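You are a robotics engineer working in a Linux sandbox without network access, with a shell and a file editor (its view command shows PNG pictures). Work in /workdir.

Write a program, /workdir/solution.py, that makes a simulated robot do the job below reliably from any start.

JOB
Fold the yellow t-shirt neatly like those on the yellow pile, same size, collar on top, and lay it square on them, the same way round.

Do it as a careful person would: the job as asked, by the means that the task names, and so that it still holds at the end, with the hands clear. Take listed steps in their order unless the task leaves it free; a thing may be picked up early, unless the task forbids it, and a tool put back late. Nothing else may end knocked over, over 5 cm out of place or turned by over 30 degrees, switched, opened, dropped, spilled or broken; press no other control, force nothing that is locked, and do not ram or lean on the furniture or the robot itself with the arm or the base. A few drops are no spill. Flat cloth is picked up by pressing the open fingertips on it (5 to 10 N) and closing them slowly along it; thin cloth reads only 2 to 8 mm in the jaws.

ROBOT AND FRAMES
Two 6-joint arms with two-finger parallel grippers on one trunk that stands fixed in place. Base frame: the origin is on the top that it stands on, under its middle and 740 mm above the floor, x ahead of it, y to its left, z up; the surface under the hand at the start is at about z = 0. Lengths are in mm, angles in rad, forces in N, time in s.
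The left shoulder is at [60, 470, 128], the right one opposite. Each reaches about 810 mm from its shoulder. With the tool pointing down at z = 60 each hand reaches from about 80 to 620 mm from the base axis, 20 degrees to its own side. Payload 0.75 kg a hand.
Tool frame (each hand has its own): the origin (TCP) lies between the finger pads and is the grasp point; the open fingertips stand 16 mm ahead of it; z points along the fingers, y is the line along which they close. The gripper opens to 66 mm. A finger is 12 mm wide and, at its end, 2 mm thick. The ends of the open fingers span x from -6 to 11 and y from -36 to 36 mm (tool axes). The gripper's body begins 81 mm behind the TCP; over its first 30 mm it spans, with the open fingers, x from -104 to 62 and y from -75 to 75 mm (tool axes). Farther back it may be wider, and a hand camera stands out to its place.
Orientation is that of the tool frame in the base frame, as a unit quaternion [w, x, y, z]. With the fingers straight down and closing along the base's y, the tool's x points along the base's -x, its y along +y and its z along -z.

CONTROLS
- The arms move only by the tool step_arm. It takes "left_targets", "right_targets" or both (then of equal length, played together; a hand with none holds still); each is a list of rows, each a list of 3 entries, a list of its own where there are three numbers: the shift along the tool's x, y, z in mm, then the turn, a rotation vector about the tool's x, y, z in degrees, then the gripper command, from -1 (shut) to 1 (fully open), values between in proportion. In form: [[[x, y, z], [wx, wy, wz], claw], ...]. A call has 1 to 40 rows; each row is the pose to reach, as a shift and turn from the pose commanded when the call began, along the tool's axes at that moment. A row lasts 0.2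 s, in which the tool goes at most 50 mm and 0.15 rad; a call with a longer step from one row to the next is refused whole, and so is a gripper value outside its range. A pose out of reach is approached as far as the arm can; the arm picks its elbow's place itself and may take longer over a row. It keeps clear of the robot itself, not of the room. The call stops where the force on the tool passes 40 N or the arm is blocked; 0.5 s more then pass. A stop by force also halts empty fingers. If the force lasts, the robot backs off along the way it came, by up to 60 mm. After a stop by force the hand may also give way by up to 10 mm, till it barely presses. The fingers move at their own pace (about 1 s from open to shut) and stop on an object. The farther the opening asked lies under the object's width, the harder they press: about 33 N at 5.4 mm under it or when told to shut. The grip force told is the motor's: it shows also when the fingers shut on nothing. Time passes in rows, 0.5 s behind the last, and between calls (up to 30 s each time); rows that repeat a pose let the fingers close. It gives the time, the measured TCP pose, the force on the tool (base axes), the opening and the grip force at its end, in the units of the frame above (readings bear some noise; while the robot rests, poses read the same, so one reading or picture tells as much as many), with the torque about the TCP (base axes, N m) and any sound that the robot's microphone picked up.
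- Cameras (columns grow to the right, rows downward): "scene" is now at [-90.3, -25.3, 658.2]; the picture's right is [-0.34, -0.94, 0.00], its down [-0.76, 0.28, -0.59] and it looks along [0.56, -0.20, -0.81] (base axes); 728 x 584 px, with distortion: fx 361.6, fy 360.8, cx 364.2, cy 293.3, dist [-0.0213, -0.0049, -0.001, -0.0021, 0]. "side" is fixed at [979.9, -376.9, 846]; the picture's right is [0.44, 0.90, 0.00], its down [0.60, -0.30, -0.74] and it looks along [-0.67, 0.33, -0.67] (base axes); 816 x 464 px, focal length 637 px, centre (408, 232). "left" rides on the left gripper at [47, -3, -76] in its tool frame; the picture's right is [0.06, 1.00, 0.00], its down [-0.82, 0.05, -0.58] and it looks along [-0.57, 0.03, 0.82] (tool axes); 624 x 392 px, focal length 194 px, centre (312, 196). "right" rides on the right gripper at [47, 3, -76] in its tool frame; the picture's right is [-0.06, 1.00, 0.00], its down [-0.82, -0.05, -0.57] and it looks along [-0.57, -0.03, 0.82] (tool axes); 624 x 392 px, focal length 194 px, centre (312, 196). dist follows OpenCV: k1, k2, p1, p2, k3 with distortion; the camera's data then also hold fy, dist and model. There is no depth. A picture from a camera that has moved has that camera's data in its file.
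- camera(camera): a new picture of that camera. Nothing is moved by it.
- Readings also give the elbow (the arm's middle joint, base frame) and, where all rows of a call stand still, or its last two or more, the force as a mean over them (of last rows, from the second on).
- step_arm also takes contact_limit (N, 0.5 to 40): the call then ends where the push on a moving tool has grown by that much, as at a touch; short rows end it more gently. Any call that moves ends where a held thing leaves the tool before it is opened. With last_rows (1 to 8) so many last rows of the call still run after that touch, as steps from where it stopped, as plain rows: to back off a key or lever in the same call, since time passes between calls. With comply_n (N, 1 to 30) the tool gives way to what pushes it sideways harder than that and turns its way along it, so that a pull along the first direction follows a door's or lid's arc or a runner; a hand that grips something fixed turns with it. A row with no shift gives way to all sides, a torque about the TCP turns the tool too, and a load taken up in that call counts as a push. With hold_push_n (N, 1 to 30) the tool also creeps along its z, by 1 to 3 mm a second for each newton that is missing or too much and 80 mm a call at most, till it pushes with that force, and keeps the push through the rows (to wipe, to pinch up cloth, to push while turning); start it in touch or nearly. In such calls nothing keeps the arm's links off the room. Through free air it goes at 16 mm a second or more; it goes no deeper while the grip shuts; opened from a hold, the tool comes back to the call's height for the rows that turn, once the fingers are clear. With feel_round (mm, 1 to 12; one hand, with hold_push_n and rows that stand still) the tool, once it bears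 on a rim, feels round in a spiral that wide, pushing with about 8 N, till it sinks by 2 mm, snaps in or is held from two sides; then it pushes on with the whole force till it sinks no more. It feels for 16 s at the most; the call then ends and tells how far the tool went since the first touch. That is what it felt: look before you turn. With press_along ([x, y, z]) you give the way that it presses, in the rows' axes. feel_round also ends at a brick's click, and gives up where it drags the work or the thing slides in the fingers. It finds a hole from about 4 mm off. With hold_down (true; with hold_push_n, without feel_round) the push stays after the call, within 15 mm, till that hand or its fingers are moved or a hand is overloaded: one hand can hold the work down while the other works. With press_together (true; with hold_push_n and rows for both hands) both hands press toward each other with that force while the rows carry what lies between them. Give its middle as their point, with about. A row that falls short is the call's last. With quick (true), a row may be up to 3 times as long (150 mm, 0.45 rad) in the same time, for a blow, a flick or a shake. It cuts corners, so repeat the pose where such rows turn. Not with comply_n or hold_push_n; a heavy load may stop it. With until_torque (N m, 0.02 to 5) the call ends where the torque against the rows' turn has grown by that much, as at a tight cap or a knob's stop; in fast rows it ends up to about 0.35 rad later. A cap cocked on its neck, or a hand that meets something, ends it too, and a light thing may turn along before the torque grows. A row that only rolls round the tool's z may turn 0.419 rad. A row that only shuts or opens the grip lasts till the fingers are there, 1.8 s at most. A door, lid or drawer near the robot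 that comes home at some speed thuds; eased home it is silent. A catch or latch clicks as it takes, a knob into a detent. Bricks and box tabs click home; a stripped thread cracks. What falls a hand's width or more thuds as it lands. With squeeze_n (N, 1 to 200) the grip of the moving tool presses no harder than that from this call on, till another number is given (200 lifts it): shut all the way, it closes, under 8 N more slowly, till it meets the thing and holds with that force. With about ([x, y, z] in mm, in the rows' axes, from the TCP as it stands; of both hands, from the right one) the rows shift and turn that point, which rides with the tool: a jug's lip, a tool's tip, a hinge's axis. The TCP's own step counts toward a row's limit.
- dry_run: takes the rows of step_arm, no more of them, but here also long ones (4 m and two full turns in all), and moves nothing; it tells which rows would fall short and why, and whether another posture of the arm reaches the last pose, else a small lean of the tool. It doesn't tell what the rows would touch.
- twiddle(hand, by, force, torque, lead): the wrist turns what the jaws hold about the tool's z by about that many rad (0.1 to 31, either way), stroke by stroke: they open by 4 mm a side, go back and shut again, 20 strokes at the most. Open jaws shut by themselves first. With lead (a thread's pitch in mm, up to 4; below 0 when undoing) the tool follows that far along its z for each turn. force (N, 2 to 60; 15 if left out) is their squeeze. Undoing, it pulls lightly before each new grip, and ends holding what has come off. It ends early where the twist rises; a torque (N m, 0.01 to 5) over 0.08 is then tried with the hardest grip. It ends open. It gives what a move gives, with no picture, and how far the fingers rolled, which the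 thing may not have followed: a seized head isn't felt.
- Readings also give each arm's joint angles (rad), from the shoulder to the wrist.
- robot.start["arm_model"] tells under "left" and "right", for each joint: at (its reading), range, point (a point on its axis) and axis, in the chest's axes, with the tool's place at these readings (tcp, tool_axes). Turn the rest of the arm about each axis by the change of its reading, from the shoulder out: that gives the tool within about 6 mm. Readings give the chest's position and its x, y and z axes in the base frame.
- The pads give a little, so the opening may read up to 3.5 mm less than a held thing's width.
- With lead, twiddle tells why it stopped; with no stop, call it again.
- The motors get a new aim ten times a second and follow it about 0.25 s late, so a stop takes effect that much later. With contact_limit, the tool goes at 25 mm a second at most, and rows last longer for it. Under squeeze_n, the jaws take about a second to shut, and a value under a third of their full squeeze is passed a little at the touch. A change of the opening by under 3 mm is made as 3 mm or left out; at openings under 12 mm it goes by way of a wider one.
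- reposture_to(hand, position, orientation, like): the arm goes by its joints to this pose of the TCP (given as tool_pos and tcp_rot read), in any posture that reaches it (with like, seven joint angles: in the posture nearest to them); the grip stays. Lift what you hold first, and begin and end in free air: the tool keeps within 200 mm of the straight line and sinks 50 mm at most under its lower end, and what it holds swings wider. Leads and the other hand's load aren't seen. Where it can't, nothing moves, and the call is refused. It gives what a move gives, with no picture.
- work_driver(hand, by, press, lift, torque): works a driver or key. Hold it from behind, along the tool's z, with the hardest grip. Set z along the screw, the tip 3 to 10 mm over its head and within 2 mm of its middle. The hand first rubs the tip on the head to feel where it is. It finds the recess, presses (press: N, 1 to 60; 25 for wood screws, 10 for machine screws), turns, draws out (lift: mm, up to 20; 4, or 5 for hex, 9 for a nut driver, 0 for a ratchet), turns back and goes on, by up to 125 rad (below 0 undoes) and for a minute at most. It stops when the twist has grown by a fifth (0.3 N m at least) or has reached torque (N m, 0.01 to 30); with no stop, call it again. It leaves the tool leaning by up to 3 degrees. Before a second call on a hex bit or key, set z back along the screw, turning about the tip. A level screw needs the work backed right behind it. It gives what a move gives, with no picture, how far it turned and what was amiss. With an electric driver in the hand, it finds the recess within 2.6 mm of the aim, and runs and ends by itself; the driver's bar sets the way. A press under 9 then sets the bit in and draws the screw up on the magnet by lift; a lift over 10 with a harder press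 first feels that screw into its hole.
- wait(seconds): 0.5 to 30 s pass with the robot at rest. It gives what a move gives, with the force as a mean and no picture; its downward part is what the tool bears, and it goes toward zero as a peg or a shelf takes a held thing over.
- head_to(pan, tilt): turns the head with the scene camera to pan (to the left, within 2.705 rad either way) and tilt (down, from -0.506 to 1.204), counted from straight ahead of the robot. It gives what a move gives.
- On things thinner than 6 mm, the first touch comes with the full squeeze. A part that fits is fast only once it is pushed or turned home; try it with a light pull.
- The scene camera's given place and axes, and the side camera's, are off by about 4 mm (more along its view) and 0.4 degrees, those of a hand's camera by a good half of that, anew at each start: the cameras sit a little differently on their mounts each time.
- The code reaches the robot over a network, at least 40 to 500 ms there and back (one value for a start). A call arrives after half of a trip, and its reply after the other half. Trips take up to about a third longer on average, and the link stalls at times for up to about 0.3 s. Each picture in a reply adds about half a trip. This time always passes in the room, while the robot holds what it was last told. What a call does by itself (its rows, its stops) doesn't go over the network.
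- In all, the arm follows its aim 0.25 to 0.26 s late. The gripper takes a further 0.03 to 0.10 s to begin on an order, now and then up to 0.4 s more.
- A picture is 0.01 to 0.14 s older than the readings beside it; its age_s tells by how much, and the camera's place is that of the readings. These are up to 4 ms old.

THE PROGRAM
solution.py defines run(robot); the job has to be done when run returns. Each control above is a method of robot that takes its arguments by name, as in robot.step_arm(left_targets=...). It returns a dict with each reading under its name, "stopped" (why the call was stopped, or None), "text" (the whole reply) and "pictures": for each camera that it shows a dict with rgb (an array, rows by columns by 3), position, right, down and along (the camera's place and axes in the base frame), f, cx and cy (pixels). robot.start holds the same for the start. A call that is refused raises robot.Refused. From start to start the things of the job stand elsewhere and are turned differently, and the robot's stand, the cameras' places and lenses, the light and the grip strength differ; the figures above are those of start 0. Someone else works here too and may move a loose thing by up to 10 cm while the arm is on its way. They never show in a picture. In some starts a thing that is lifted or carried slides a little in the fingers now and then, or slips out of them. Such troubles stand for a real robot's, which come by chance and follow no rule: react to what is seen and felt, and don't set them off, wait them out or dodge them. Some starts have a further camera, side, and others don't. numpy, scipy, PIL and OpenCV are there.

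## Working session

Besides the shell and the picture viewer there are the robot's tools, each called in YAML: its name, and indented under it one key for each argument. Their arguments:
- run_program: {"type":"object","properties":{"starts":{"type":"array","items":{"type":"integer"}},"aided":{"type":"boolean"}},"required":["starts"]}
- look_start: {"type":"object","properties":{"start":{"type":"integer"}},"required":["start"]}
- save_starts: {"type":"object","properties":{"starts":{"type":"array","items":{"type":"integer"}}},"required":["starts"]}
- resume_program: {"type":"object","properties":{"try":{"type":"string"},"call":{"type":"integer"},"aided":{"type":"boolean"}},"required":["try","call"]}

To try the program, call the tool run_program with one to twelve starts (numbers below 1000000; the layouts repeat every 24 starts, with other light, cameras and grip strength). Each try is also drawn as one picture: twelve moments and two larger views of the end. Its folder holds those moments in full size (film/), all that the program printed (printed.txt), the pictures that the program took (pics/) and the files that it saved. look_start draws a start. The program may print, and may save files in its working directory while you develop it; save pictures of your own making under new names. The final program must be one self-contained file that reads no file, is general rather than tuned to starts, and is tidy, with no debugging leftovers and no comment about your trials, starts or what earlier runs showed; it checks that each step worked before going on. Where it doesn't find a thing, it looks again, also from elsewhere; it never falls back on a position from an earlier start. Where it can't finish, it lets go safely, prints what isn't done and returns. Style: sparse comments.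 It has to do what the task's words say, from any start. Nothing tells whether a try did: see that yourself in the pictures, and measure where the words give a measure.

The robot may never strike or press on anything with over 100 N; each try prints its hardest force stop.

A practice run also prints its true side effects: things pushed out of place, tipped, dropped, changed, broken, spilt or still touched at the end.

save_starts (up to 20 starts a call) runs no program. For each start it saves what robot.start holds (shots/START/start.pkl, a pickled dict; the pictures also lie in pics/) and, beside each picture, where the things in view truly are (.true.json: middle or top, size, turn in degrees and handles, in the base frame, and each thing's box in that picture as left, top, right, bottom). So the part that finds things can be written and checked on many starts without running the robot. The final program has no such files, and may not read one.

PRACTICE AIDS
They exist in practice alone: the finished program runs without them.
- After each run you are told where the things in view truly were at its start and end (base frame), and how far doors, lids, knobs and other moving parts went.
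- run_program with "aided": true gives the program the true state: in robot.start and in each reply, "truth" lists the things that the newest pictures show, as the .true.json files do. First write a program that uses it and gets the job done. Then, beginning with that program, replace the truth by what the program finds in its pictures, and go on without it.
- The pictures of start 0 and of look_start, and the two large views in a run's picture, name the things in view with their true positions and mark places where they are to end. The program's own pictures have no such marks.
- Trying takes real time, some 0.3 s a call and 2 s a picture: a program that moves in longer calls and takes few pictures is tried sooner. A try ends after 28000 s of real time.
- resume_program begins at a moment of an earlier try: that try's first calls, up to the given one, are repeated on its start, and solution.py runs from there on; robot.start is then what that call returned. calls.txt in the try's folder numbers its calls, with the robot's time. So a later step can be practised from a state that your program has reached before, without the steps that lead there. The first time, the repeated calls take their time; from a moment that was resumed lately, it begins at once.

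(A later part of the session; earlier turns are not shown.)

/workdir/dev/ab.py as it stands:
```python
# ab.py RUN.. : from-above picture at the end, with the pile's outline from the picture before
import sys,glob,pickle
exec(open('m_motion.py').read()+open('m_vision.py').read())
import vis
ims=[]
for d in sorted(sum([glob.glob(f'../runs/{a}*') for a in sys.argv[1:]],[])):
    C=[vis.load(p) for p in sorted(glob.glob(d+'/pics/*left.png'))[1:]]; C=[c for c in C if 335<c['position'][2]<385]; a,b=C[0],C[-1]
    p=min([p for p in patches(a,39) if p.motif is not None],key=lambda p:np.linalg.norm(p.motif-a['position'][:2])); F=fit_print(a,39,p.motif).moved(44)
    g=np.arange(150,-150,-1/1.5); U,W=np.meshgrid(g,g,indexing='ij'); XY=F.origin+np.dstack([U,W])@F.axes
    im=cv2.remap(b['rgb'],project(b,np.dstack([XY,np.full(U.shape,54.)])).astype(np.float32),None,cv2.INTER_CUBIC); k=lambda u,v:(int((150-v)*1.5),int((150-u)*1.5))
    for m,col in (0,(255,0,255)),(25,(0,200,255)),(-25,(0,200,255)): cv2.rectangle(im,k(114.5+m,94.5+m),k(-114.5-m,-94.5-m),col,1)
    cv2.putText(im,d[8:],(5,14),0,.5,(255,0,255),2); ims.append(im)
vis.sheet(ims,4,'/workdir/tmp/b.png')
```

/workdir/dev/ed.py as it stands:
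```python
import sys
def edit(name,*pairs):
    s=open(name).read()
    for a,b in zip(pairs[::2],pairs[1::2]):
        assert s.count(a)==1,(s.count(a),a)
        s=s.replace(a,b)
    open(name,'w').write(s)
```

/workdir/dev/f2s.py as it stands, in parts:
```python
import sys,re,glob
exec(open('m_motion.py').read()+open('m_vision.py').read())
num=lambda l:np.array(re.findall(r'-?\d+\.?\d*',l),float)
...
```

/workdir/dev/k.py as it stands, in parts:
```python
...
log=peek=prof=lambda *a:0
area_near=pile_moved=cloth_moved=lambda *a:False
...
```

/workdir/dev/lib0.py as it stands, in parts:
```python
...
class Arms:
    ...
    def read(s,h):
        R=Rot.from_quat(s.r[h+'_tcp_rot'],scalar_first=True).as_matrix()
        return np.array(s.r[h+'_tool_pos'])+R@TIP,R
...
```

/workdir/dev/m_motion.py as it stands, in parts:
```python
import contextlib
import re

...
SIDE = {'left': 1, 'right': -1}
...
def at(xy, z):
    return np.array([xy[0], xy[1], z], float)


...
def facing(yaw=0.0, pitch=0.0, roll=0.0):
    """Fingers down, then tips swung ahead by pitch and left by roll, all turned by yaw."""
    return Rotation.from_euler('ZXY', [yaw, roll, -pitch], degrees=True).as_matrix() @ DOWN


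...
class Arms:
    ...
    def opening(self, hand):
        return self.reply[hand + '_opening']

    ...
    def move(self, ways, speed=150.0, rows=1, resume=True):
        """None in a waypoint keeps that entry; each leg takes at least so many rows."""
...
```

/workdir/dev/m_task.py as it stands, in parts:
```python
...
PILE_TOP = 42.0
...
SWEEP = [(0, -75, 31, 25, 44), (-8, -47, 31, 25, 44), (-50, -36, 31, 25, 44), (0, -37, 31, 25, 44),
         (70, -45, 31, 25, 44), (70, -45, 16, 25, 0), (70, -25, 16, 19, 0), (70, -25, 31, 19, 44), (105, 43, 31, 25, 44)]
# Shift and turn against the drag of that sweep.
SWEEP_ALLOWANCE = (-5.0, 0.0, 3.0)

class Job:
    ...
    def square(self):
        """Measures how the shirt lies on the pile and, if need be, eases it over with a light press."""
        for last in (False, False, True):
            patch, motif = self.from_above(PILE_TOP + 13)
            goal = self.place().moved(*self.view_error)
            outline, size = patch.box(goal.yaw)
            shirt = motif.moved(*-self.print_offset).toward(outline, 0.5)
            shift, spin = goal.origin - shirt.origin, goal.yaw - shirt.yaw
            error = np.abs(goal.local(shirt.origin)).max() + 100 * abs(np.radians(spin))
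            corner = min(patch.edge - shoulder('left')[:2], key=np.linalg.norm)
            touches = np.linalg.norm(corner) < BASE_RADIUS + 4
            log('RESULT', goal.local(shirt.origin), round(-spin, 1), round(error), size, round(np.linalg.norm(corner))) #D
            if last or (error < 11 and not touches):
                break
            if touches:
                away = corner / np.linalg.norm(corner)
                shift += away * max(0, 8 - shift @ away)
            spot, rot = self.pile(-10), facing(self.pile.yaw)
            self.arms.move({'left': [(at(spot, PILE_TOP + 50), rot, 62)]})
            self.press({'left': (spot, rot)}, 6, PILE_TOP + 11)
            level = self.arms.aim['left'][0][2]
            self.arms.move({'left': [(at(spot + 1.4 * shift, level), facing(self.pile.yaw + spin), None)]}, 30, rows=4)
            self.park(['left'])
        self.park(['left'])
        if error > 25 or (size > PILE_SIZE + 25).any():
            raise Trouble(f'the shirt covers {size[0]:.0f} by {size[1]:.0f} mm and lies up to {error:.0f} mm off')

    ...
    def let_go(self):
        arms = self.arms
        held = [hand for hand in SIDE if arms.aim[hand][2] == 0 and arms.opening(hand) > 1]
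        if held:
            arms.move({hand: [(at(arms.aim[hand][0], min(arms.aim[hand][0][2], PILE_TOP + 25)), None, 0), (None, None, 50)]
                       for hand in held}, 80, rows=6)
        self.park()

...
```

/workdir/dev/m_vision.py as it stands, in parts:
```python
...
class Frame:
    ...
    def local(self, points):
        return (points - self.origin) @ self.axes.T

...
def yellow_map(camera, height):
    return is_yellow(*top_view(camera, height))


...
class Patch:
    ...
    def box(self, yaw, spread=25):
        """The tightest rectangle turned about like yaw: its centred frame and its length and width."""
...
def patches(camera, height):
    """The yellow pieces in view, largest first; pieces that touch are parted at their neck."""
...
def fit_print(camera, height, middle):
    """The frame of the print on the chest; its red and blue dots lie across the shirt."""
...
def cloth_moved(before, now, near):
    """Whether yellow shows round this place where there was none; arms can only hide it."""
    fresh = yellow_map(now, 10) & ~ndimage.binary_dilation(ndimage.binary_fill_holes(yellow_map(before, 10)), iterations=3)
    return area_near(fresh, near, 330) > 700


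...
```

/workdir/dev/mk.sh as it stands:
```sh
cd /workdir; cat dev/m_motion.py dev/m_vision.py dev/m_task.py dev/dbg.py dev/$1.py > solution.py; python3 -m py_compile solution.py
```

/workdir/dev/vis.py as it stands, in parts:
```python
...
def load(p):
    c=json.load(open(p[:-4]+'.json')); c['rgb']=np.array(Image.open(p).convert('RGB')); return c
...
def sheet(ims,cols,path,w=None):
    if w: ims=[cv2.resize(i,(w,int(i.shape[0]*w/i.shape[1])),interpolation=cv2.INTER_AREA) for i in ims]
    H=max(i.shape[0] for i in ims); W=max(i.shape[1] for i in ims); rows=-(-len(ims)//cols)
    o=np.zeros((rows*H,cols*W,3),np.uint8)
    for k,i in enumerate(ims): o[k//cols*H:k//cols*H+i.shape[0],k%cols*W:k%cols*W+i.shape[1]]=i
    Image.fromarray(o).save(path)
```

View /workdir/tmp/a.png

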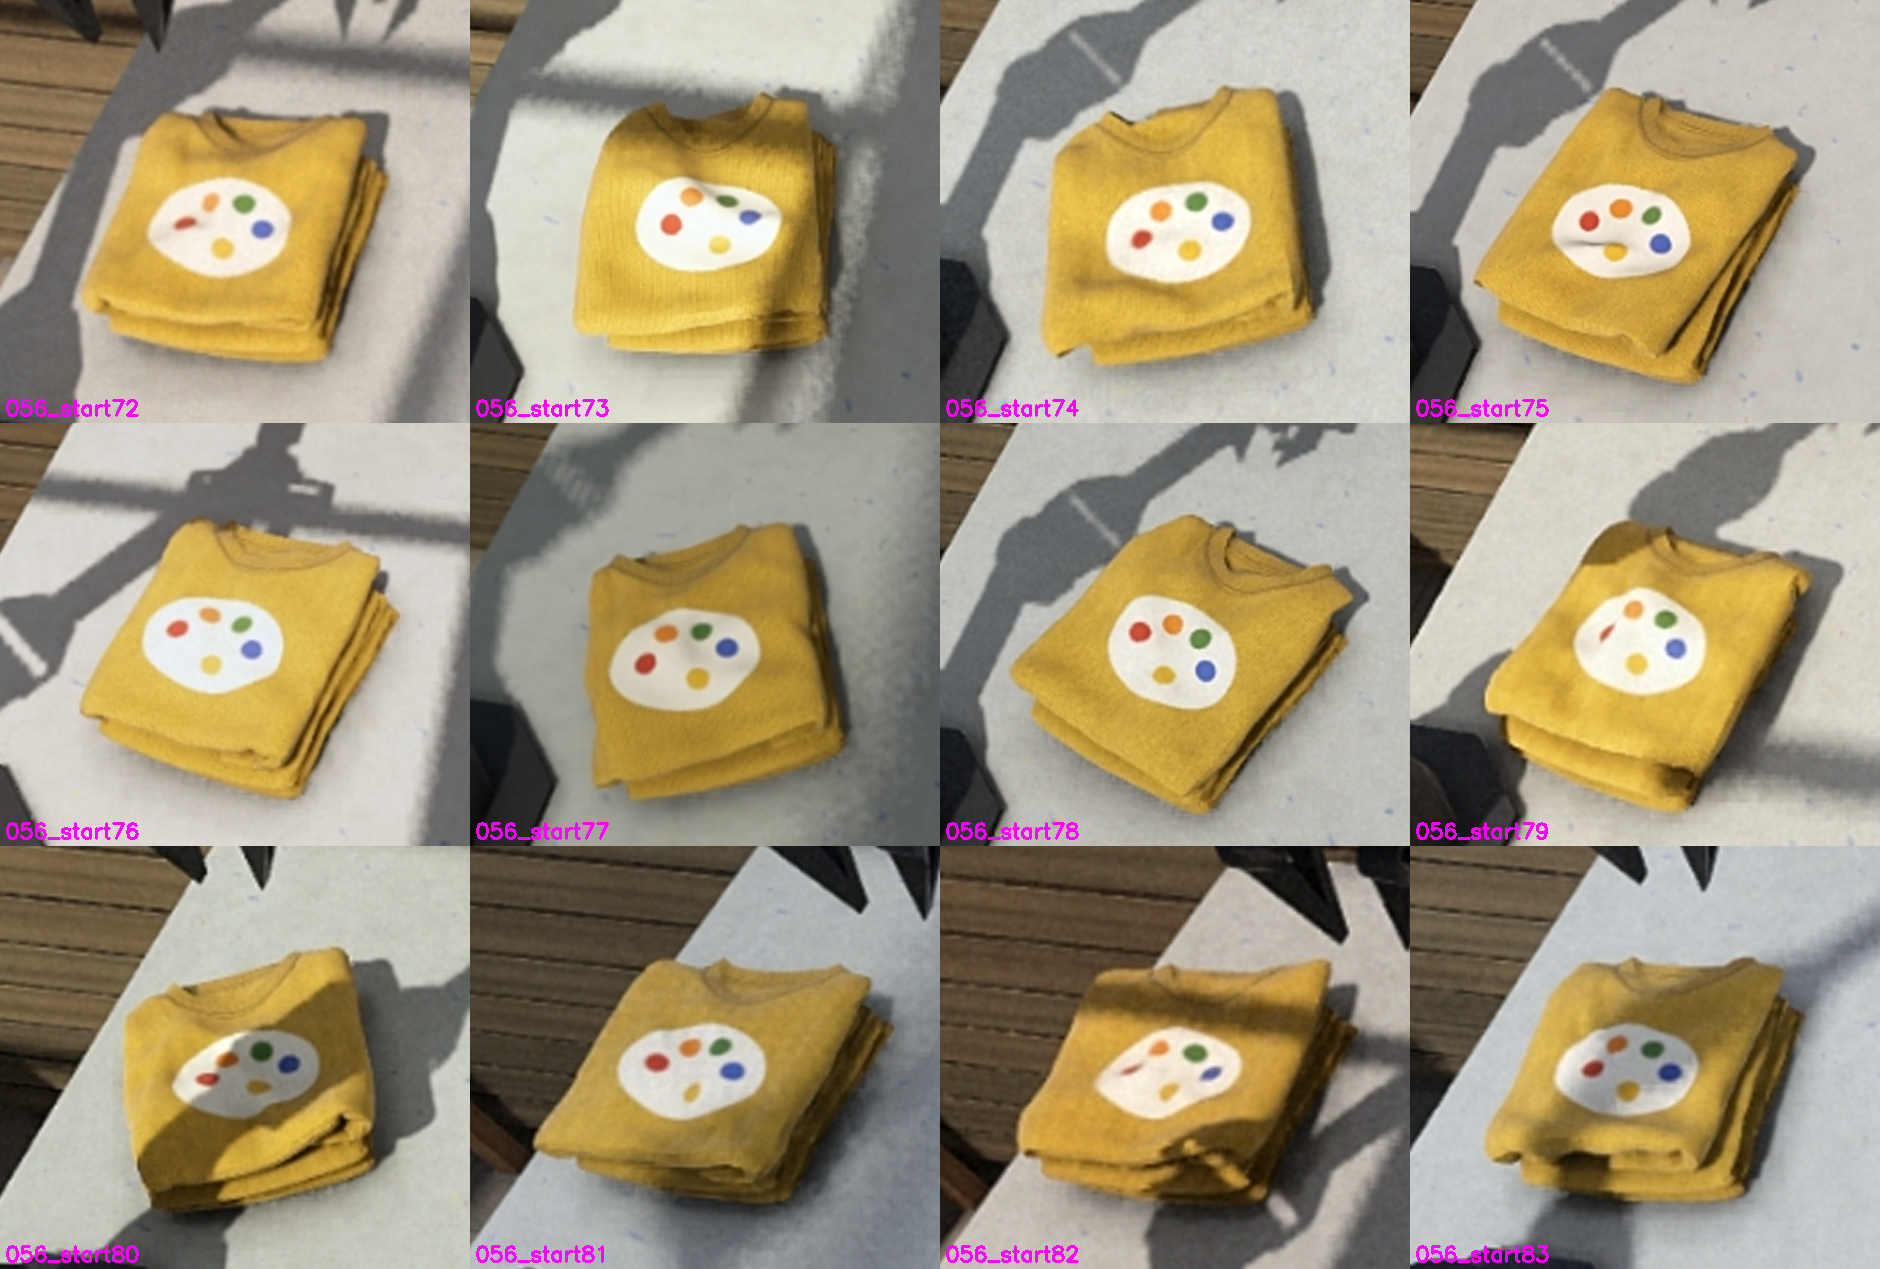

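```bash
cd /workdir/dev; python3 - <<'E'
from ed import edit
edit('m_task.py',
"SWEEP_ALLOWANCE = (-5.0, 0.0, 3.0)","SWEEP_ALLOWANCE = (-6.5, -2.5, 3.5)",
"""         (70, -45, 31, 25, 44), (70, -45, 16, 25, 0), (70, -25, 16, 19, 0), (70, -25, 31, 19, 44), (105, 43, 31, 25, 44)]""",
"""         (70, -45, 31, 25, 44), (70, -45, 16, 25, 0), (70, -25, 16, 19, 0), (70, -25, 31, 19, 44),
         (105, 43, 31, 25, 44)]""",
"""            level = self.arms.aim['left'][0][2]
            self.arms.move({'left': [(at(spot + 1.4 * shift, level), facing(self.pile.yaw + spin), None)]}, 30, rows=4)
""","""            tip = at(spot + 1.4 * shift, self.arms.aim['left'][0][2])
            self.arms.move({'left': [(tip, facing(self.pile.yaw + 1.4 * spin), None)]}, 30, rows=4)
""",
"""        held = [hand for hand in SIDE if arms.aim[hand][2] == 0 and arms.opening(hand) > 1]
        if held:
            arms.move({hand: [(at(arms.aim[hand][0], min(arms.aim[hand][0][2], PILE_TOP + 25)), None, 0), (None, None, 50)]
                       for hand in held}, 80, rows=6)
""","""        held = {hand: tip for hand, (tip, _, gap) in arms.aim.items() if gap == 0 and arms.opening(hand) > 1}
        if held:
            arms.move({hand: [(at(tip, min(tip[2], PILE_TOP + 25)), None, 0), (None, None, 50)]
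                       for hand, tip in held.items()}, 80, rows=6)
""")
edit('m_vision.py',
"""    fresh = yellow_map(now, 10) & ~ndimage.binary_dilation(ndimage.binary_fill_holes(yellow_map(before, 10)), iterations=3)
    return area_near(fresh, near, 330) > 700""",
"""    known = ndimage.binary_dilation(ndimage.binary_fill_holes(yellow_map(before, 10)), iterations=3)
    return area_near(yellow_map(now, 10) & ~known, near, 330) > 700""")
edit('m_motion.py',"import contextlib\n",'"""Folds the yellow t-shirt like those on the yellow pile and lays it square on them."""\nimport contextlib\n')
E
python3 k.py 0 | grep -v ^start
cat > fin.sh <<'E'
cd /workdir; cat dev/m_motion.py dev/m_vision.py dev/m_task.py | grep -v '#D$' > solution.py; python3 -m py_compile solution.py; awk 'length>120{print "long",NR}' solution.py; grep -n "log(\|truth\|open(" solution.py; wc -l solution.py
E
bash fin.sh; python3 -m pyflakes ../solution.py 2>&1 | head; python3 - <<'E'
import ast,re
s=open('/workdir/solution.py').read(); t=ast.parse(s)
names={n.name for n in ast.walk(t) if isinstance(n,(ast.FunctionDef,ast.ClassDef))}|{n.id for n in ast.walk(t) if isinstance(n,ast.Name) and isinstance(n.ctx,ast.Store)}
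print('unused',[n for n in names if len(re.findall(r'\b'+n+r'\b',s))<2])
import builtins
args={a.arg for a in ast.walk(t) if isinstance(a,ast.arg)}
print('undefined',{n.id for n in ast.walk(t) if isinstance(n,ast.Name)}-names-args-set(dir(builtins)))
E
```

```text
813 solution.py
python3.13: No module named pyflakes
unused ['run', '__call__']
undefined {'contextlib', 'Rotation', 'ndimage', 'trouble', 'np', 'refusal', 're', 'cv2', 'optimize'}
```

run_program:
  starts: [12,13,14,15,16,17,18,19,20,21,22,23]

```text
start 12: the program ran to its end; ended at 302 s after 152 calls; force stops 0; side effects: none; picture: runs/057_start12/film.png
truly, at the start (base frame, mm): yellow t-shirt middle [418.0, 85.0, 2.0], its own corners (two of the hem, then the upper outer ends) [[153.0, 189.0, 2.0], [234.0, -134.0, 2.0], [591.0, -132.0, 3.0], [467.0, 357.0, 3.0]], the middle of its top edge [615.0, 134.0, 2.0], 100% lying open; folded yellow t-shirt middle [354.0, 477.0, 31.0], turned -72.0 degrees; folded yellow t-shirt middle [367.0, 477.0, 10.0], turned -74.0 degrees; wooden chest middle [324.0, -305.0, 39.0], turned -90.0 degrees; wooden foot middle [239.0, -360.0, 17.0], turned -90.0 degrees; wooden pelvis middle [325.0, -410.0, 27.0], turned -90.0 degrees
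truly, at the end (base frame, mm): yellow t-shirt middle [344.0, 473.0, 56.0], its own corners (two of the hem, then the upper outer ends) [[391.0, 521.0, 45.0], [437.0, 461.0, 43.0], [361.0, 506.0, 43.0], [350.0, 456.0, 47.0]], the middle of its top edge [457.0, 508.0, 43.0], 27% lying open; wooden chest middle [324.0, -305.0, 39.0], turned -90.0 degrees; wooden foot middle [239.0, -360.0, 17.0], turned -90.0 degrees; wooden pelvis middle [325.0, -410.0, 27.0], turned -90.0 degrees; wooden foot middle [239.0, -420.0, 17.0], turned -90.0 degrees; folded yellow t-shirt middle [354.0, 482.0, 31.0], turned -71.0 degrees; folded yellow t-shirt middle [367.0, 479.0, 10.0], turned -74.0 degrees; figure plinth middle [295.0, -540.0, 15.0], turned -90.0 degrees; wooden thigh middle [354.0, -665.0, 51.0], turned -90.0 degrees
The shirt lies folded on the pile.

start 13: the program ran to its end; ended at 236 s after 106 calls; force stops 0; side effects: none; picture: runs/057_start13/film.png
truly, at the start (base frame, mm): yellow t-shirt middle [405.0, -55.0, 2.0], its own corners (two of the hem, then the upper outer ends) [[149.0, 70.0, 2.0], [205.0, -258.0, 2.0], [561.0, -284.0, 3.0], [476.0, 213.0, 3.0]], the middle of its top edge [605.0, -21.0, 2.0], 100% lying open; folded yellow t-shirt middle [255.0, 260.0, 31.0], turned -94.0 degrees; folded yellow t-shirt middle [265.0, 247.0, 10.0], turned -97.0 degrees; wooden chest middle [324.0, -455.0, 39.0], turned -90.0 degrees; wooden foot middle [239.0, -510.0, 17.0], turned -90.0 degrees
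truly, at the end (base frame, mm): yellow t-shirt middle [250.0, 260.0, 56.0], its own corners (two of the hem, then the upper outer ends) [[315.0, 280.0, 43.0], [340.0, 243.0, 44.0], [294.0, 301.0, 64.0], [251.0, 221.0, 43.0]], the middle of its top edge [365.0, 260.0, 44.0], 27% lying open; folded yellow t-shirt middle [255.0, 260.0, 31.0], turned -94.0 degrees; folded yellow t-shirt middle [265.0, 247.0, 10.0], turned -97.0 degrees; wooden chest middle [324.0, -455.0, 39.0], turned -90.0 degrees; wooden foot middle [239.0, -510.0, 17.0], turned -90.0 degrees; wooden pelvis middle [325.0, -560.0, 27.0], turned -90.0 degrees; wooden foot middle [239.0, -570.0, 17.0], turned -90.0 degrees
The shirt lies folded on the pile.

start 14: the program ran to its end; ended at 241 s after 111 calls; force stops 0; side effects: none; picture: runs/057_start14/film.png
truly, at the start (base frame, mm): yellow t-shirt middle [402.0, -113.0, 2.0], its own corners (two of the hem, then the upper outer ends) [[192.0, 80.0, 2.0], [152.0, -250.0, 2.0], [486.0, -377.0, 3.0], [546.0, 124.0, 3.0]], the middle of its top edge [603.0, -137.0, 2.0], 100% lying open; folded yellow t-shirt middle [296.0, 330.0, 31.0], turned -62.0 degrees; folded yellow t-shirt middle [308.0, 325.0, 10.0], turned -64.0 degrees; wooden chest middle [324.0, -455.0, 39.0], turned -90.0 degrees; wooden foot middle [239.0, -510.0, 17.0], turned -90.0 degrees; wooden pelvis middle [325.0, -560.0, 27.0], turned -90.0 degrees
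truly, at the end (base frame, mm): yellow t-shirt middle [289.0, 325.0, 54.0], its own corners (two of the hem, then the upper outer ends) [[332.0, 398.0, 43.0], [382.0, 342.0, 43.0], [306.0, 380.0, 51.0], [326.0, 310.0, 42.0]], the middle of its top edge [392.0, 384.0, 43.0], 29% lying open; folded yellow t-shirt middle [296.0, 330.0, 31.0], turned -62.0 degrees; folded yellow t-shirt middle [308.0, 325.0, 10.0], turned -64.0 degrees; wooden chest middle [324.0, -455.0, 39.0], turned -90.0 degrees; wooden foot middle [239.0, -510.0, 17.0], turned -90.0 degrees; wooden pelvis middle [325.0, -560.0, 27.0], turned -90.0 degrees; wooden foot middle [239.0, -570.0, 17.0], turned -90.0 degrees
The shirt lies folded on the pile.

start 15: the program ran to its end; ended at 186 s after 104 calls; force stops 0; side effects: none; picture: runs/057_start15/film.png
truly, at the start (base frame, mm): yellow t-shirt middle [415.0, 121.0, 2.0], its own corners (two of the hem, then the upper outer ends) [[154.0, 237.0, 2.0], [222.0, -89.0, 2.0], [579.0, -102.0, 3.0], [476.0, 392.0, 3.0]], the middle of its top edge [614.0, 163.0, 2.0], 100% lying open; wooden chest middle [324.0, -255.0, 39.0], turned -90.0 degrees; wooden foot middle [239.0, -310.0, 17.0], turned -90.0 degrees; wooden pelvis middle [325.0, -360.0, 27.0], turned -90.0 degrees; wooden foot middle [239.0, -370.0, 17.0], turned -90.0 degrees; folded yellow t-shirt middle [290.0, 524.0, 31.0], turned -79.0 degrees; folded yellow t-shirt middle [305.0, 528.0, 10.0], turned -80.0 degrees
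truly, at the end (base frame, mm): yellow t-shirt middle [285.0, 524.0, 53.0], its own corners (two of the hem, then the upper outer ends) [[351.0, 554.0, 43.0], [379.0, 522.0, 45.0], [308.0, 566.0, 50.0], [308.0, 490.0, 43.0]], the middle of its top edge [401.0, 553.0, 43.0], 29% lying open; wooden chest middle [324.0, -255.0, 39.0], turned -90.0 degrees; wooden pelvis middle [325.0, -360.0, 27.0], turned -90.0 degrees; wooden foot middle [239.0, -310.0, 17.0], turned -90.0 degrees; wooden foot middle [239.0, -370.0, 17.0], turned -90.0 degrees; figure plinth middle [295.0, -490.0, 15.0], turned -90.0 degrees; folded yellow t-shirt middle [290.0, 526.0, 31.0], turned -79.0 degrees; folded yellow t-shirt middle [305.0, 531.0, 10.0], turned -80.0 degrees; wooden thigh middle [354.0, -615.0, 51.0], turned -90.0 degrees; wooden head middle [294.0, -615.0, 32.0], turned -90.0 degrees; leaflet middle [588.0, -530.0, 133.0], turned -90.0 degrees; wooden upper arm middle [227.0, -620.0, 13.0], turned -90.0 degrees
The shirt lies folded on the pile.

start 16: the program ran to its end; ended at 237 s after 114 calls; force stops 0; side effects: none; picture: runs/057_start16/film.png
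truly, at the start (base frame, mm): yellow t-shirt middle [372.0, -74.0, 2.0], its own corners (two of the hem, then the upper outer ends) [[109.0, 36.0, 2.0], [185.0, -289.0, 2.0], [541.0, -293.0, 3.0], [426.0, 198.0, 3.0]], the middle of its top edge [569.0, -27.0, 2.0], 100% lying open; folded yellow t-shirt middle [252.0, 261.0, 31.0], turned -57.0 degrees; folded yellow t-shirt middle [263.0, 257.0, 10.0], turned -60.0 degrees; wooden chest middle [324.0, -455.0, 39.0], turned -90.0 degrees; wooden foot middle [239.0, -510.0, 17.0], turned -90.0 degrees; wooden pelvis middle [325.0, -560.0, 27.0], turned -90.0 degrees; wooden foot middle [239.0, -570.0, 17.0], turned -90.0 degrees
truly, at the end (base frame, mm): yellow t-shirt middle [247.0, 249.0, 54.0], its own corners (two of the hem, then the upper outer ends) [[297.0, 297.0, 43.0], [335.0, 283.0, 43.0], [251.0, 298.0, 55.0], [271.0, 218.0, 43.0]], the middle of its top edge [335.0, 325.0, 44.0], 27% lying open; folded yellow t-shirt middle [252.0, 261.0, 31.0], turned -57.0 degrees; folded yellow t-shirt middle [263.0, 257.0, 10.0], turned -60.0 degrees; wooden chest middle [324.0, -455.0, 39.0], turned -90.0 degrees; wooden foot middle [239.0, -510.0, 17.0], turned -90.0 degrees; wooden pelvis middle [325.0, -560.0, 27.0], turned -90.0 degrees; wooden foot middle [239.0, -570.0, 17.0], turned -90.0 degrees
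The shirt lies folded on the pile.

start 17: the program ran to its end; ended at 248 s after 115 calls; force stops 0; side effects: none; picture: runs/057_start17/film.png
truly, at the start (base frame, mm): yellow t-shirt middle [318.0, -21.0, 2.0], its own corners (two of the hem, then the upper outer ends) [[115.0, 179.0, 2.0], [64.0, -150.0, 2.0], [393.0, -288.0, 3.0], [470.0, 211.0, 3.0]], the middle of its top edge [519.0, -52.0, 2.0], 100% lying open; folded yellow t-shirt middle [433.0, 409.0, 31.0], turned -107.0 degrees; folded yellow t-shirt middle [440.0, 399.0, 10.0], turned -110.0 degrees; wooden chest middle [274.0, -405.0, 39.0], turned -90.0 degrees; wooden foot middle [189.0, -460.0, 17.0], turned -90.0 degrees; wooden pelvis middle [275.0, -510.0, 27.0], turned -90.0 degrees; wooden foot middle [189.0, -520.0, 17.0], turned -90.0 degrees
truly, at the end (base frame, mm): yellow t-shirt middle [421.0, 420.0, 53.0], its own corners (two of the hem, then the upper outer ends) [[504.0, 433.0, 43.0], [503.0, 389.0, 44.0], [453.0, 449.0, 51.0], [441.0, 378.0, 43.0]], the middle of its top edge [536.0, 392.0, 43.0], 28% lying open; wooden chest middle [274.0, -405.0, 39.0], turned -90.0 degrees; folded yellow t-shirt middle [434.0, 410.0, 31.0], turned -107.0 degrees; folded yellow t-shirt middle [440.0, 400.0, 10.0], turned -110.0 degrees; wooden foot middle [189.0, -460.0, 17.0], turned -90.0 degrees; wooden pelvis middle [275.0, -510.0, 27.0], turned -90.0 degrees; wooden foot middle [189.0, -520.0, 17.0], turned -90.0 degrees
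The shirt lies folded on the pile.

start 18: the program ran to its end; ended at 192 s after 113 calls; force stops 0; side effects: none; picture: runs/057_start18/film.png
truly, at the start (base frame, mm): yellow t-shirt middle [427.0, -86.0, 2.0], its own corners (two of the hem, then the upper outer ends) [[158.0, 9.0, 2.0], [251.0, -310.0, 2.0], [607.0, -297.0, 3.0], [467.0, 188.0, 3.0]], the middle of its top edge [622.0, -30.0, 2.0], 100% lying open; folded yellow t-shirt middle [286.0, 328.0, 31.0], turned -113.0 degrees; folded yellow t-shirt middle [291.0, 322.0, 10.0], turned -115.0 degrees; wooden chest middle [324.0, -455.0, 39.0], turned -90.0 degrees; wooden foot middle [239.0, -510.0, 17.0], turned -90.0 degrees
truly, at the end (base frame, mm): yellow t-shirt middle [274.0, 333.0, 54.0], its own corners (two of the hem, then the upper outer ends) [[343.0, 324.0, 43.0], [344.0, 274.0, 43.0], [323.0, 354.0, 52.0], [264.0, 289.0, 43.0]], the middle of its top edge [386.0, 292.0, 43.0], 28% lying open; folded yellow t-shirt middle [286.0, 328.0, 31.0], turned -113.0 degrees; folded yellow t-shirt middle [291.0, 322.0, 10.0], turned -115.0 degrees; wooden chest middle [324.0, -455.0, 39.0], turned -90.0 degrees; wooden foot middle [239.0, -510.0, 17.0], turned -90.0 degrees; wooden pelvis middle [325.0, -560.0, 27.0], turned -90.0 degrees; wooden foot middle [239.0, -570.0, 17.0], turned -90.0 degrees
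The shirt lies folded on the pile.

start 19: the program ran to its end; ended at 232 s after 114 calls; force stops 0; side effects: none; picture: runs/057_start19/film.png
truly, at the start (base frame, mm): yellow t-shirt middle [399.0, -89.0, 2.0], its own corners (two of the hem, then the upper outer ends) [[211.0, 125.0, 2.0], [136.0, -199.0, 2.0], [454.0, -361.0, 3.0], [567.0, 131.0, 3.0]], the middle of its top edge [597.0, -135.0, 2.0], 100% lying open; folded yellow t-shirt middle [223.0, 267.0, 31.0], turned -68.0 degrees; folded yellow t-shirt middle [236.0, 265.0, 10.0], turned -71.0 degrees; wooden chest middle [324.0, -455.0, 39.0], turned -90.0 degrees; wooden foot middle [239.0, -510.0, 17.0], turned -90.0 degrees
truly, at the end (base frame, mm): yellow t-shirt middle [218.0, 272.0, 54.0], its own corners (two of the hem, then the upper outer ends) [[277.0, 329.0, 43.0], [320.0, 260.0, 51.0], [246.0, 325.0, 57.0], [244.0, 254.0, 43.0]], the middle of its top edge [329.0, 305.0, 43.0], 28% lying open; folded yellow t-shirt middle [223.0, 267.0, 31.0], turned -68.0 degrees; folded yellow t-shirt middle [236.0, 265.0, 10.0], turned -71.0 degrees; wooden chest middle [324.0, -455.0, 39.0], turned -90.0 degrees; wooden foot middle [239.0, -510.0, 17.0], turned -90.0 degrees; wooden pelvis middle [325.0, -560.0, 27.0], turned -90.0 degrees; wooden foot middle [239.0, -570.0, 17.0], turned -90.0 degrees
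The shirt lies folded on the pile.

start 20: the program ran to its end; ended at 208 s after 109 calls; force stops 0; side effects: none; picture: runs/057_start20/film.png
truly, at the start (base frame, mm): yellow t-shirt middle [380.0, 74.0, 2.0], its own corners (two of the hem, then the upper outer ends) [[176.0, 273.0, 2.0], [126.0, -56.0, 2.0], [456.0, -192.0, 3.0], [531.0, 307.0, 3.0]], the middle of its top edge [581.0, 44.0, 2.0], 100% lying open; wooden chest middle [274.0, -305.0, 39.0], turned -90.0 degrees; folded yellow t-shirt middle [298.0, 480.0, 31.0], turned -84.0 degrees; folded yellow t-shirt middle [311.0, 477.0, 10.0], turned -87.0 degrees; wooden foot middle [189.0, -360.0, 17.0], turned -90.0 degrees; wooden pelvis middle [275.0, -410.0, 27.0], turned -90.0 degrees; wooden foot middle [189.0, -420.0, 17.0], turned -90.0 degrees
truly, at the end (base frame, mm): yellow t-shirt middle [286.0, 477.0, 54.0], its own corners (two of the hem, then the upper outer ends) [[344.0, 512.0, 44.0], [374.0, 461.0, 45.0], [319.0, 519.0, 47.0], [286.0, 461.0, 43.0]], the middle of its top edge [399.0, 499.0, 43.0], 28% lying open; wooden chest middle [274.0, -305.0, 39.0], turned -90.0 degrees; wooden pelvis middle [275.0, -410.0, 27.0], turned -90.0 degrees; wooden foot middle [189.0, -360.0, 17.0], turned -90.0 degrees; folded yellow t-shirt middle [298.0, 480.0, 31.0], turned -84.0 degrees; wooden foot middle [189.0, -420.0, 17.0], turned -90.0 degrees; folded yellow t-shirt middle [311.0, 477.0, 10.0], turned -87.0 degrees; figure plinth middle [245.0, -540.0, 15.0], turned -90.0 degrees; leaflet middle [538.0, -580.0, 133.0], turned -90.0 degrees; wooden thigh middle [304.0, -665.0, 51.0], turned -90.0 degrees
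The shirt lies folded on the pile.

start 21: the program ran to its end; ended at 214 s after 104 calls; force stops 0; side effects: none; picture: runs/057_start21/film.png
truly, at the start (base frame, mm): yellow t-shirt middle [368.0, -100.0, 2.0], its own corners (two of the hem, then the upper outer ends) [[136.0, 66.0, 2.0], [137.0, -267.0, 2.0], [484.0, -352.0, 3.0], [482.0, 153.0, 3.0]], the middle of its top edge [571.0, -99.0, 2.0], 100% lying open; folded yellow t-shirt middle [264.0, 286.0, 31.0], turned -57.0 degrees; folded yellow t-shirt middle [275.0, 282.0, 10.0], turned -59.0 degrees; wooden chest middle [324.0, -455.0, 39.0], turned -90.0 degrees; wooden foot middle [239.0, -510.0, 17.0], turned -90.0 degrees
truly, at the end (base frame, mm): yellow t-shirt middle [256.0, 272.0, 55.0], its own corners (two of the hem, then the upper outer ends) [[309.0, 327.0, 43.0], [334.0, 306.0, 48.0], [266.0, 327.0, 56.0], [300.0, 241.0, 43.0]], the middle of its top edge [351.0, 345.0, 45.0], 28% lying open; folded yellow t-shirt middle [264.0, 286.0, 31.0], turned -57.0 degrees; folded yellow t-shirt middle [275.0, 282.0, 10.0], turned -59.0 degrees; wooden chest middle [324.0, -455.0, 39.0], turned -90.0 degrees; wooden foot middle [239.0, -510.0, 17.0], turned -90.0 degrees; wooden pelvis middle [325.0, -560.0, 27.0], turned -90.0 degrees; wooden foot middle [239.0, -570.0, 17.0], turned -90.0 degrees
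The shirt lies folded on the pile.

start 22: the program ran to its end; ended at 201 s after 108 calls; force stops 0; side effects: none; picture: runs/057_start22/film.png
truly, at the start (base frame, mm): yellow t-shirt middle [362.0, 53.0, 2.0], its own corners (two of the hem, then the upper outer ends) [[119.0, 203.0, 2.0], [143.0, -130.0, 2.0], [495.0, -190.0, 3.0], [458.0, 313.0, 3.0]], the middle of its top edge [564.0, 68.0, 2.0], 100% lying open; leaflet middle [538.0, -580.0, 133.0], turned -90.0 degrees; wooden pelvis middle [275.0, -410.0, 27.0], turned -90.0 degrees; figure plinth middle [245.0, -540.0, 15.0], turned -90.0 degrees; wooden thigh middle [304.0, -665.0, 51.0], turned -90.0 degrees; wooden chest middle [274.0, -305.0, 39.0], turned -90.0 degrees; wooden foot middle [189.0, -420.0, 17.0], turned -90.0 degrees; wooden foot middle [189.0, -360.0, 17.0], turned -90.0 degrees; folded yellow t-shirt middle [297.0, 515.0, 31.0], turned -107.0 degrees; folded yellow t-shirt middle [303.0, 505.0, 10.0], turned -109.0 degrees; wooden upper arm middle [177.0, -670.0, 13.0], turned -90.0 degrees; peg board middle [274.0, -745.0, 11.0], turned -90.0 degrees
truly, at the end (base frame, mm): yellow t-shirt middle [301.0, 524.0, 54.0], its own corners (two of the hem, then the upper outer ends) [[381.0, 534.0, 43.0], [379.0, 500.0, 46.0], [345.0, 534.0, 61.0], [306.0, 489.0, 43.0]], the middle of its top edge [413.0, 490.0, 39.0], 27% lying open; wooden chest middle [274.0, -305.0, 39.0], turned -90.0 degrees; wooden pelvis middle [275.0, -410.0, 27.0], turned -90.0 degrees; wooden foot middle [189.0, -360.0, 17.0], turned -90.0 degrees; wooden foot middle [189.0, -420.0, 17.0], turned -90.0 degrees; folded yellow t-shirt middle [297.0, 515.0, 31.0],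 turned -107.0 degrees; folded yellow t-shirt middle [303.0, 505.0, 10.0], turned -109.0 degrees; figure plinth middle [245.0, -540.0, 15.0], turned -90.0 degrees; leaflet middle [538.0, -580.0, 133.0], turned -90.0 degrees; wooden thigh middle [304.0, -665.0, 51.0], turned -90.0 degrees
The shirt lies folded on the pile.

start 23: the program ran to its end; ended at 242 s after 132 calls; force stops 1, the hardest at 40 N; side effects: none; picture: runs/057_start23/film.png
truly, at the start (base frame, mm): yellow t-shirt middle [364.0, 112.0, 2.0], its own corners (two of the hem, then the upper outer ends) [[107.0, 235.0, 2.0], [166.0, -93.0, 2.0], [522.0, -116.0, 3.0], [432.0, 381.0, 3.0]], the middle of its top edge [564.0, 148.0, 2.0], 100% lying open; folded yellow t-shirt middle [296.0, 517.0, 31.0], turned -68.0 degrees; folded yellow t-shirt middle [309.0, 514.0, 10.0], turned -70.0 degrees; wooden chest middle [324.0, -255.0, 39.0], turned -90.0 degrees; wooden foot middle [239.0, -310.0, 17.0], turned -90.0 degrees; wooden pelvis middle [325.0, -360.0, 27.0], turned -90.0 degrees; wooden foot middle [239.0, -370.0, 17.0], turned -90.0 degrees
truly, at the end (base frame, mm): yellow t-shirt middle [291.0, 532.0, 54.0], its own corners (two of the hem, then the upper outer ends) [[360.0, 563.0, 43.0], [377.0, 558.0, 46.0], [312.0, 580.0, 54.0], [310.0, 489.0, 43.0]], the middle of its top edge [402.0, 571.0, 38.0], 27% lying open; wooden chest middle [324.0, -255.0, 39.0], turned -90.0 degrees; wooden pelvis middle [325.0, -360.0, 27.0], turned -90.0 degrees; wooden foot middle [239.0, -310.0, 17.0], turned -90.0 degrees; wooden foot middle [239.0, -370.0, 17.0], turned -90.0 degrees; folded yellow t-shirt middle [296.0, 517.0, 31.0], turned -67.0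 degrees; figure plinth middle [295.0, -490.0, 15.0], turned -90.0 degrees; folded yellow t-shirt middle [309.0, 514.0, 10.0], turned -70.0 degrees; wooden thigh middle [354.0, -615.0, 51.0], turned -90.0 degrees; wooden head middle [294.0, -615.0, 32.0], turned -90.0 degrees; leaflet middle [588.0, -530.0, 133.0], turned -90.0 degrees; wooden upper arm middle [227.0, -620.0, 13.0], turned -90.0 degrees; wooden shin middle [294.0, -668.0, 47.0], turned -90.0 degrees
The shirt lies folded on the pile.
```

```bash
cd /workdir/dev; cp ../solution.py solution_057.py; cp m_task.py m_task_057.py; python3 ab.py 057; python3 - <<'E'
import cv2
im=cv2.imread('/workdir/tmp/b.png'); cv2.imwrite('/workdir/tmp/b.png',cv2.resize(im,None,fx=.85,fy=.85,interpolation=cv2.INTER_AREA))
E
```

```text
(no output)
```

View /workdir/tmp/b.png

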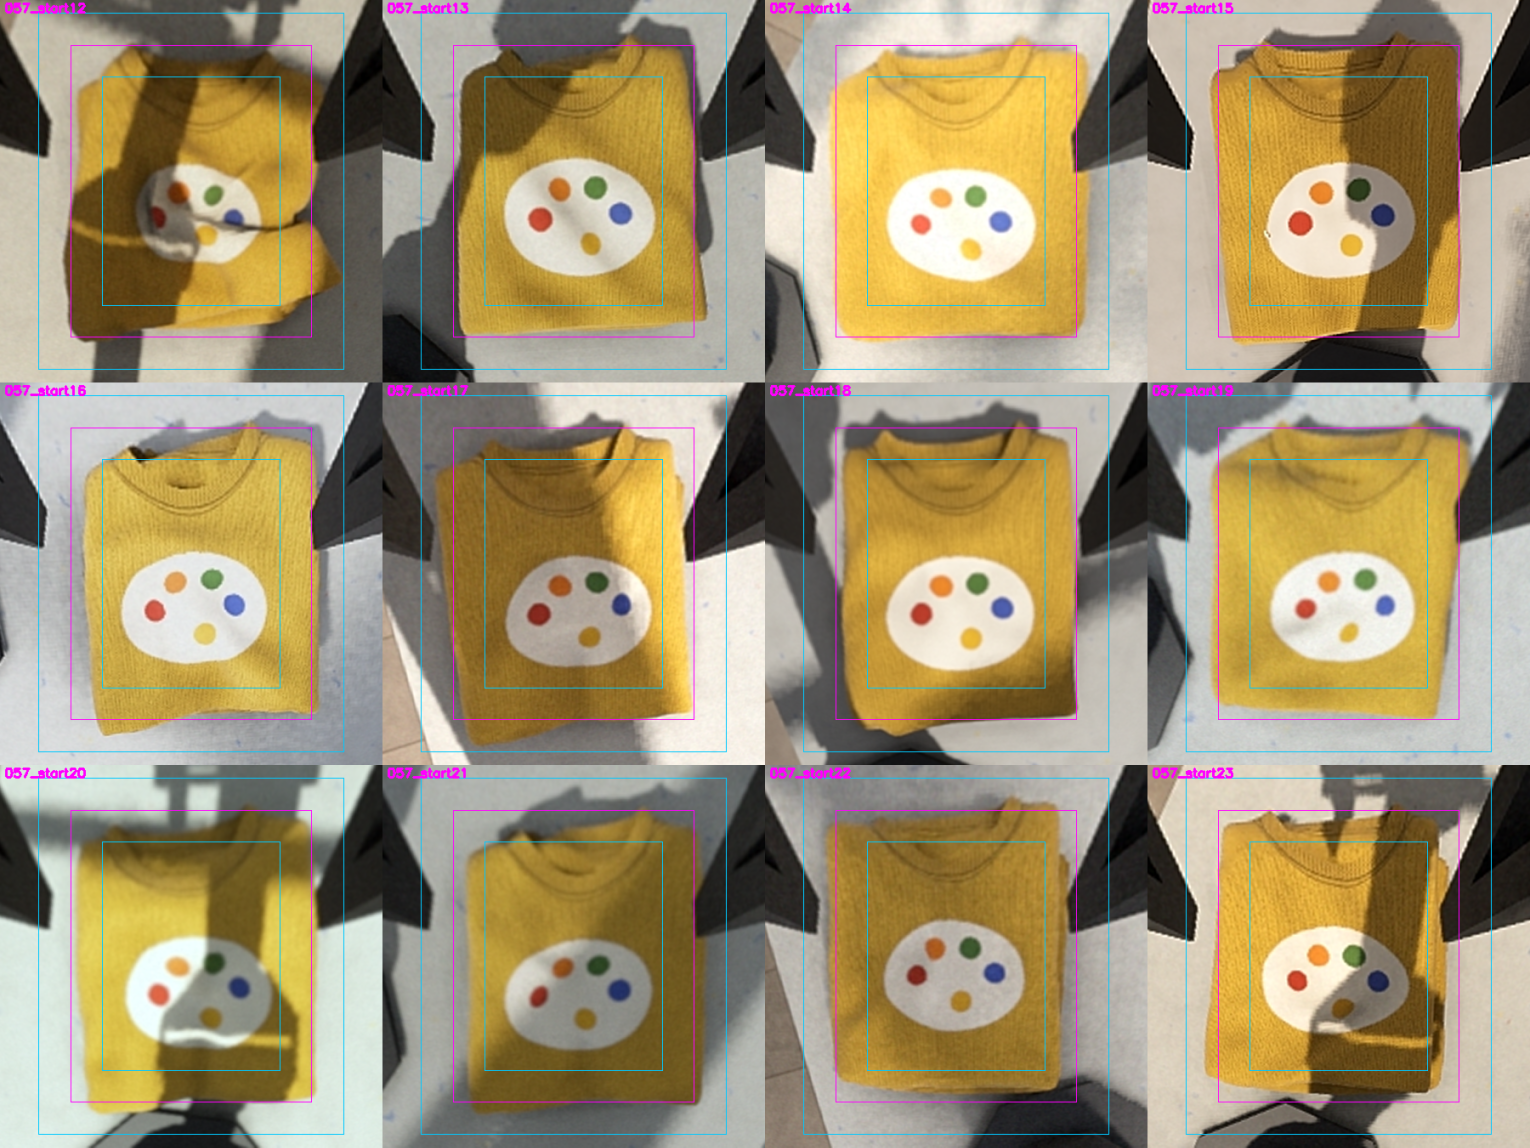

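View /workdir/runs/057_start12/film.png

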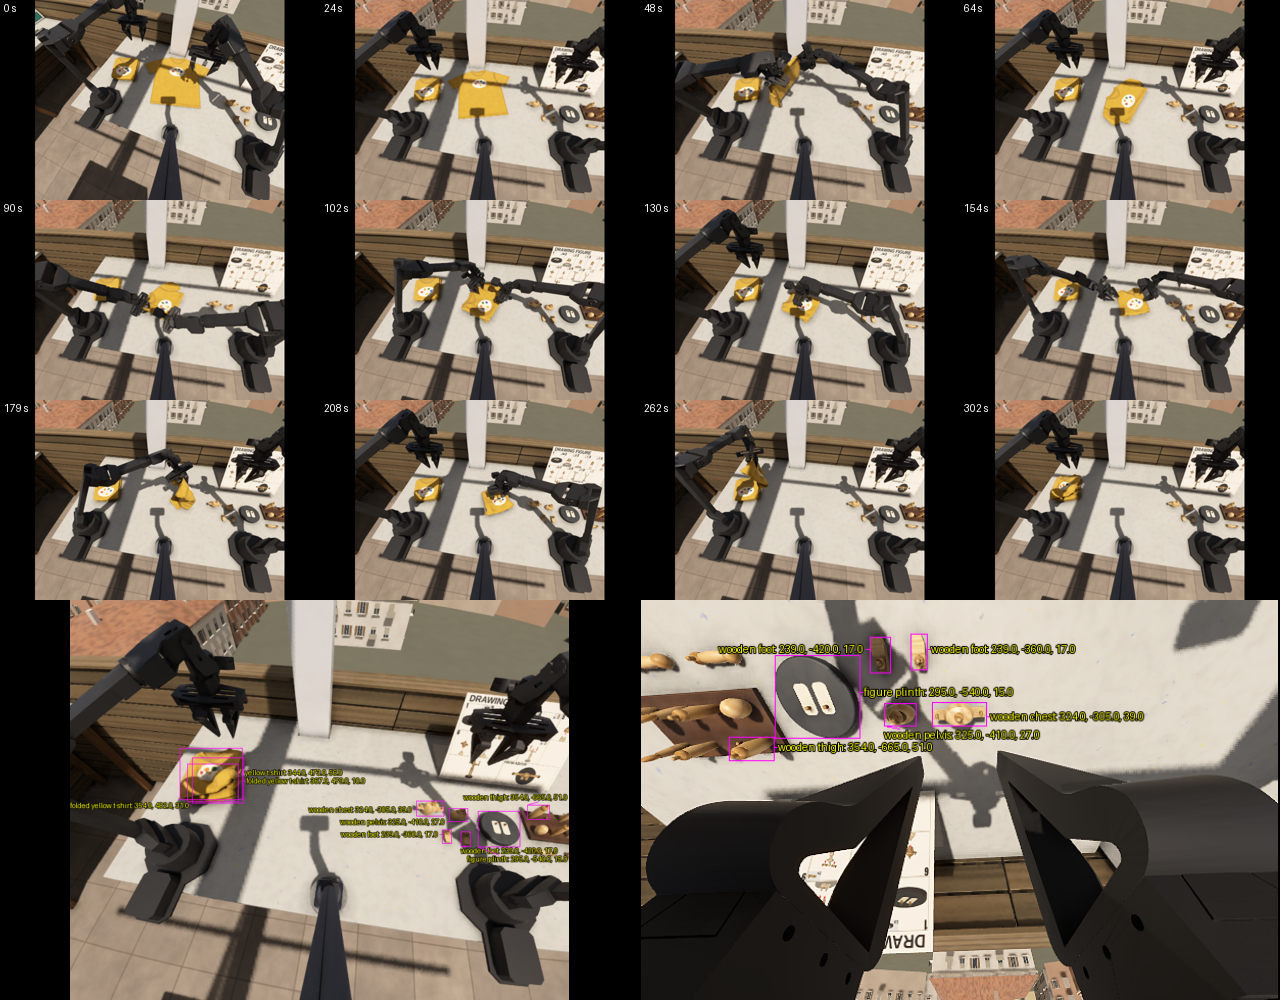

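```bash
cd /workdir/dev; ls ../runs/057_start12/pics | grep png | sed 's/.png//' | tr '\n' ' '; echo; grep -v "step_arm$\|camera$" ../runs/057_start23/calls.txt | cut -c1-200; ls ../runs/057_start23/pics | grep png | sed 's/.png//' | tr '\n' ' '; sed -n 44,75p ../runs/057_start12/calls.txt | sed 's/ s step_arm//' | tr '\n' ';'
```

```text
000_left 000_right 000_scene 000_side 003_scene 005_left 007_right 009_left 010_right 013_left 014_right 017_scene 018_scene 020_scene 038_scene 039_scene 041_scene 058_scene 059_scene 061_scene 077_scene 078_scene 080_scene 085_scene 087_left 089_scene 093_scene 108_scene 123_scene 125_scene 130_scene 132_left 134_scene 137_scene 152_scene 154_scene 168_left 175_left 
2 3.9 s head_to
000_left 000_right 000_scene 000_side 003_scene 005_left 006_right 009_left 010_right 012_left 013_right 016_scene 017_scene 019_scene 035_scene 036_scene 038_scene 055_scene 056_scene 058_scene 074_scene 075_scene 077_scene 082_scene 084_left 086_scene 090_scene 102_scene 104_left 106_scene 109_scene 123_scene 125_scene 140_left 147_left 153_left 44 91.1;45 96.0;46 96.3 s camera;47 97.0 s camera;48 101.2;49 101.5 s camera;50 103.8;51 105.3;52 107.8;53 109.2;54 112.0;55 113.5;56 114.8;57 116.4;58 118.1;59 119.1;60 120.7;61 124.9;62 125.2 s camera;63 125.9 s camera;64 130.1;65 130.4 s camera;66 132.2;67 136.0;68 139.2;69 139.5 s camera;70 142.7;71 143.0 s camera;72 145.7;73 146.0 s camera;74 149.6;75 154.0;
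```

```bash
cd /workdir/dev; python3 - <<'E'
exec(open('m_motion.py').read()+open('m_vision.py').read())
import vis
np.set_printoptions(precision=0,suppress=True)
L=lambda s,n:vis.load(f'/workdir/runs/057_start{s}/pics/{n:03d}_scene.png')
ims=[]
for s,n in [(12,38),(12,58),(12,77),(12,89),(12,108),(12,123),(12,134),(12,152),(23,86),(23,90),(23,102),(23,123)]:
    c=L(s,n); im=cv2.resize(c['rgb'][170:400,320:570],None,fx=1.6,fy=1.6,interpolation=cv2.INTER_CUBIC); cv2.putText(im,f'{s}/{n}',(5,16),0,.6,(255,0,255),2); ims.append(im)
    if n in (58,77,89,134,86,102):
        p=min([p for p in patches(c,14) if p.motif is not None],key=lambda p:p.middle[1]); b,sz=p.box(fit_print(c,14,p.motif).yaw); print(s,n,b.origin,b.yaw,sz,b.local(p.motif))
vis.sheet(ims,4,'/workdir/tmp/a.png')
E
```

```text
12 58 [339.  35.] 66.24832982047971 [208. 306.] [-27.  53.]
12 77 [283.  59.] 69.77340426969982 [209. 189.] [-23. -17.]
12 89 [321. -14.] 22.043312091572698 [207. 189.] [-23. -15.]
12 134 [326. -19.] 14.742220382272517 [194. 190.] [-13.  -7.]
23 86 [314. -15.] 18.501492030559007 [214. 169.] [-19.  -1.]
23 102 [312. -14.] 21.286669672954677 [212. 171.] [-17.  -1.]
```

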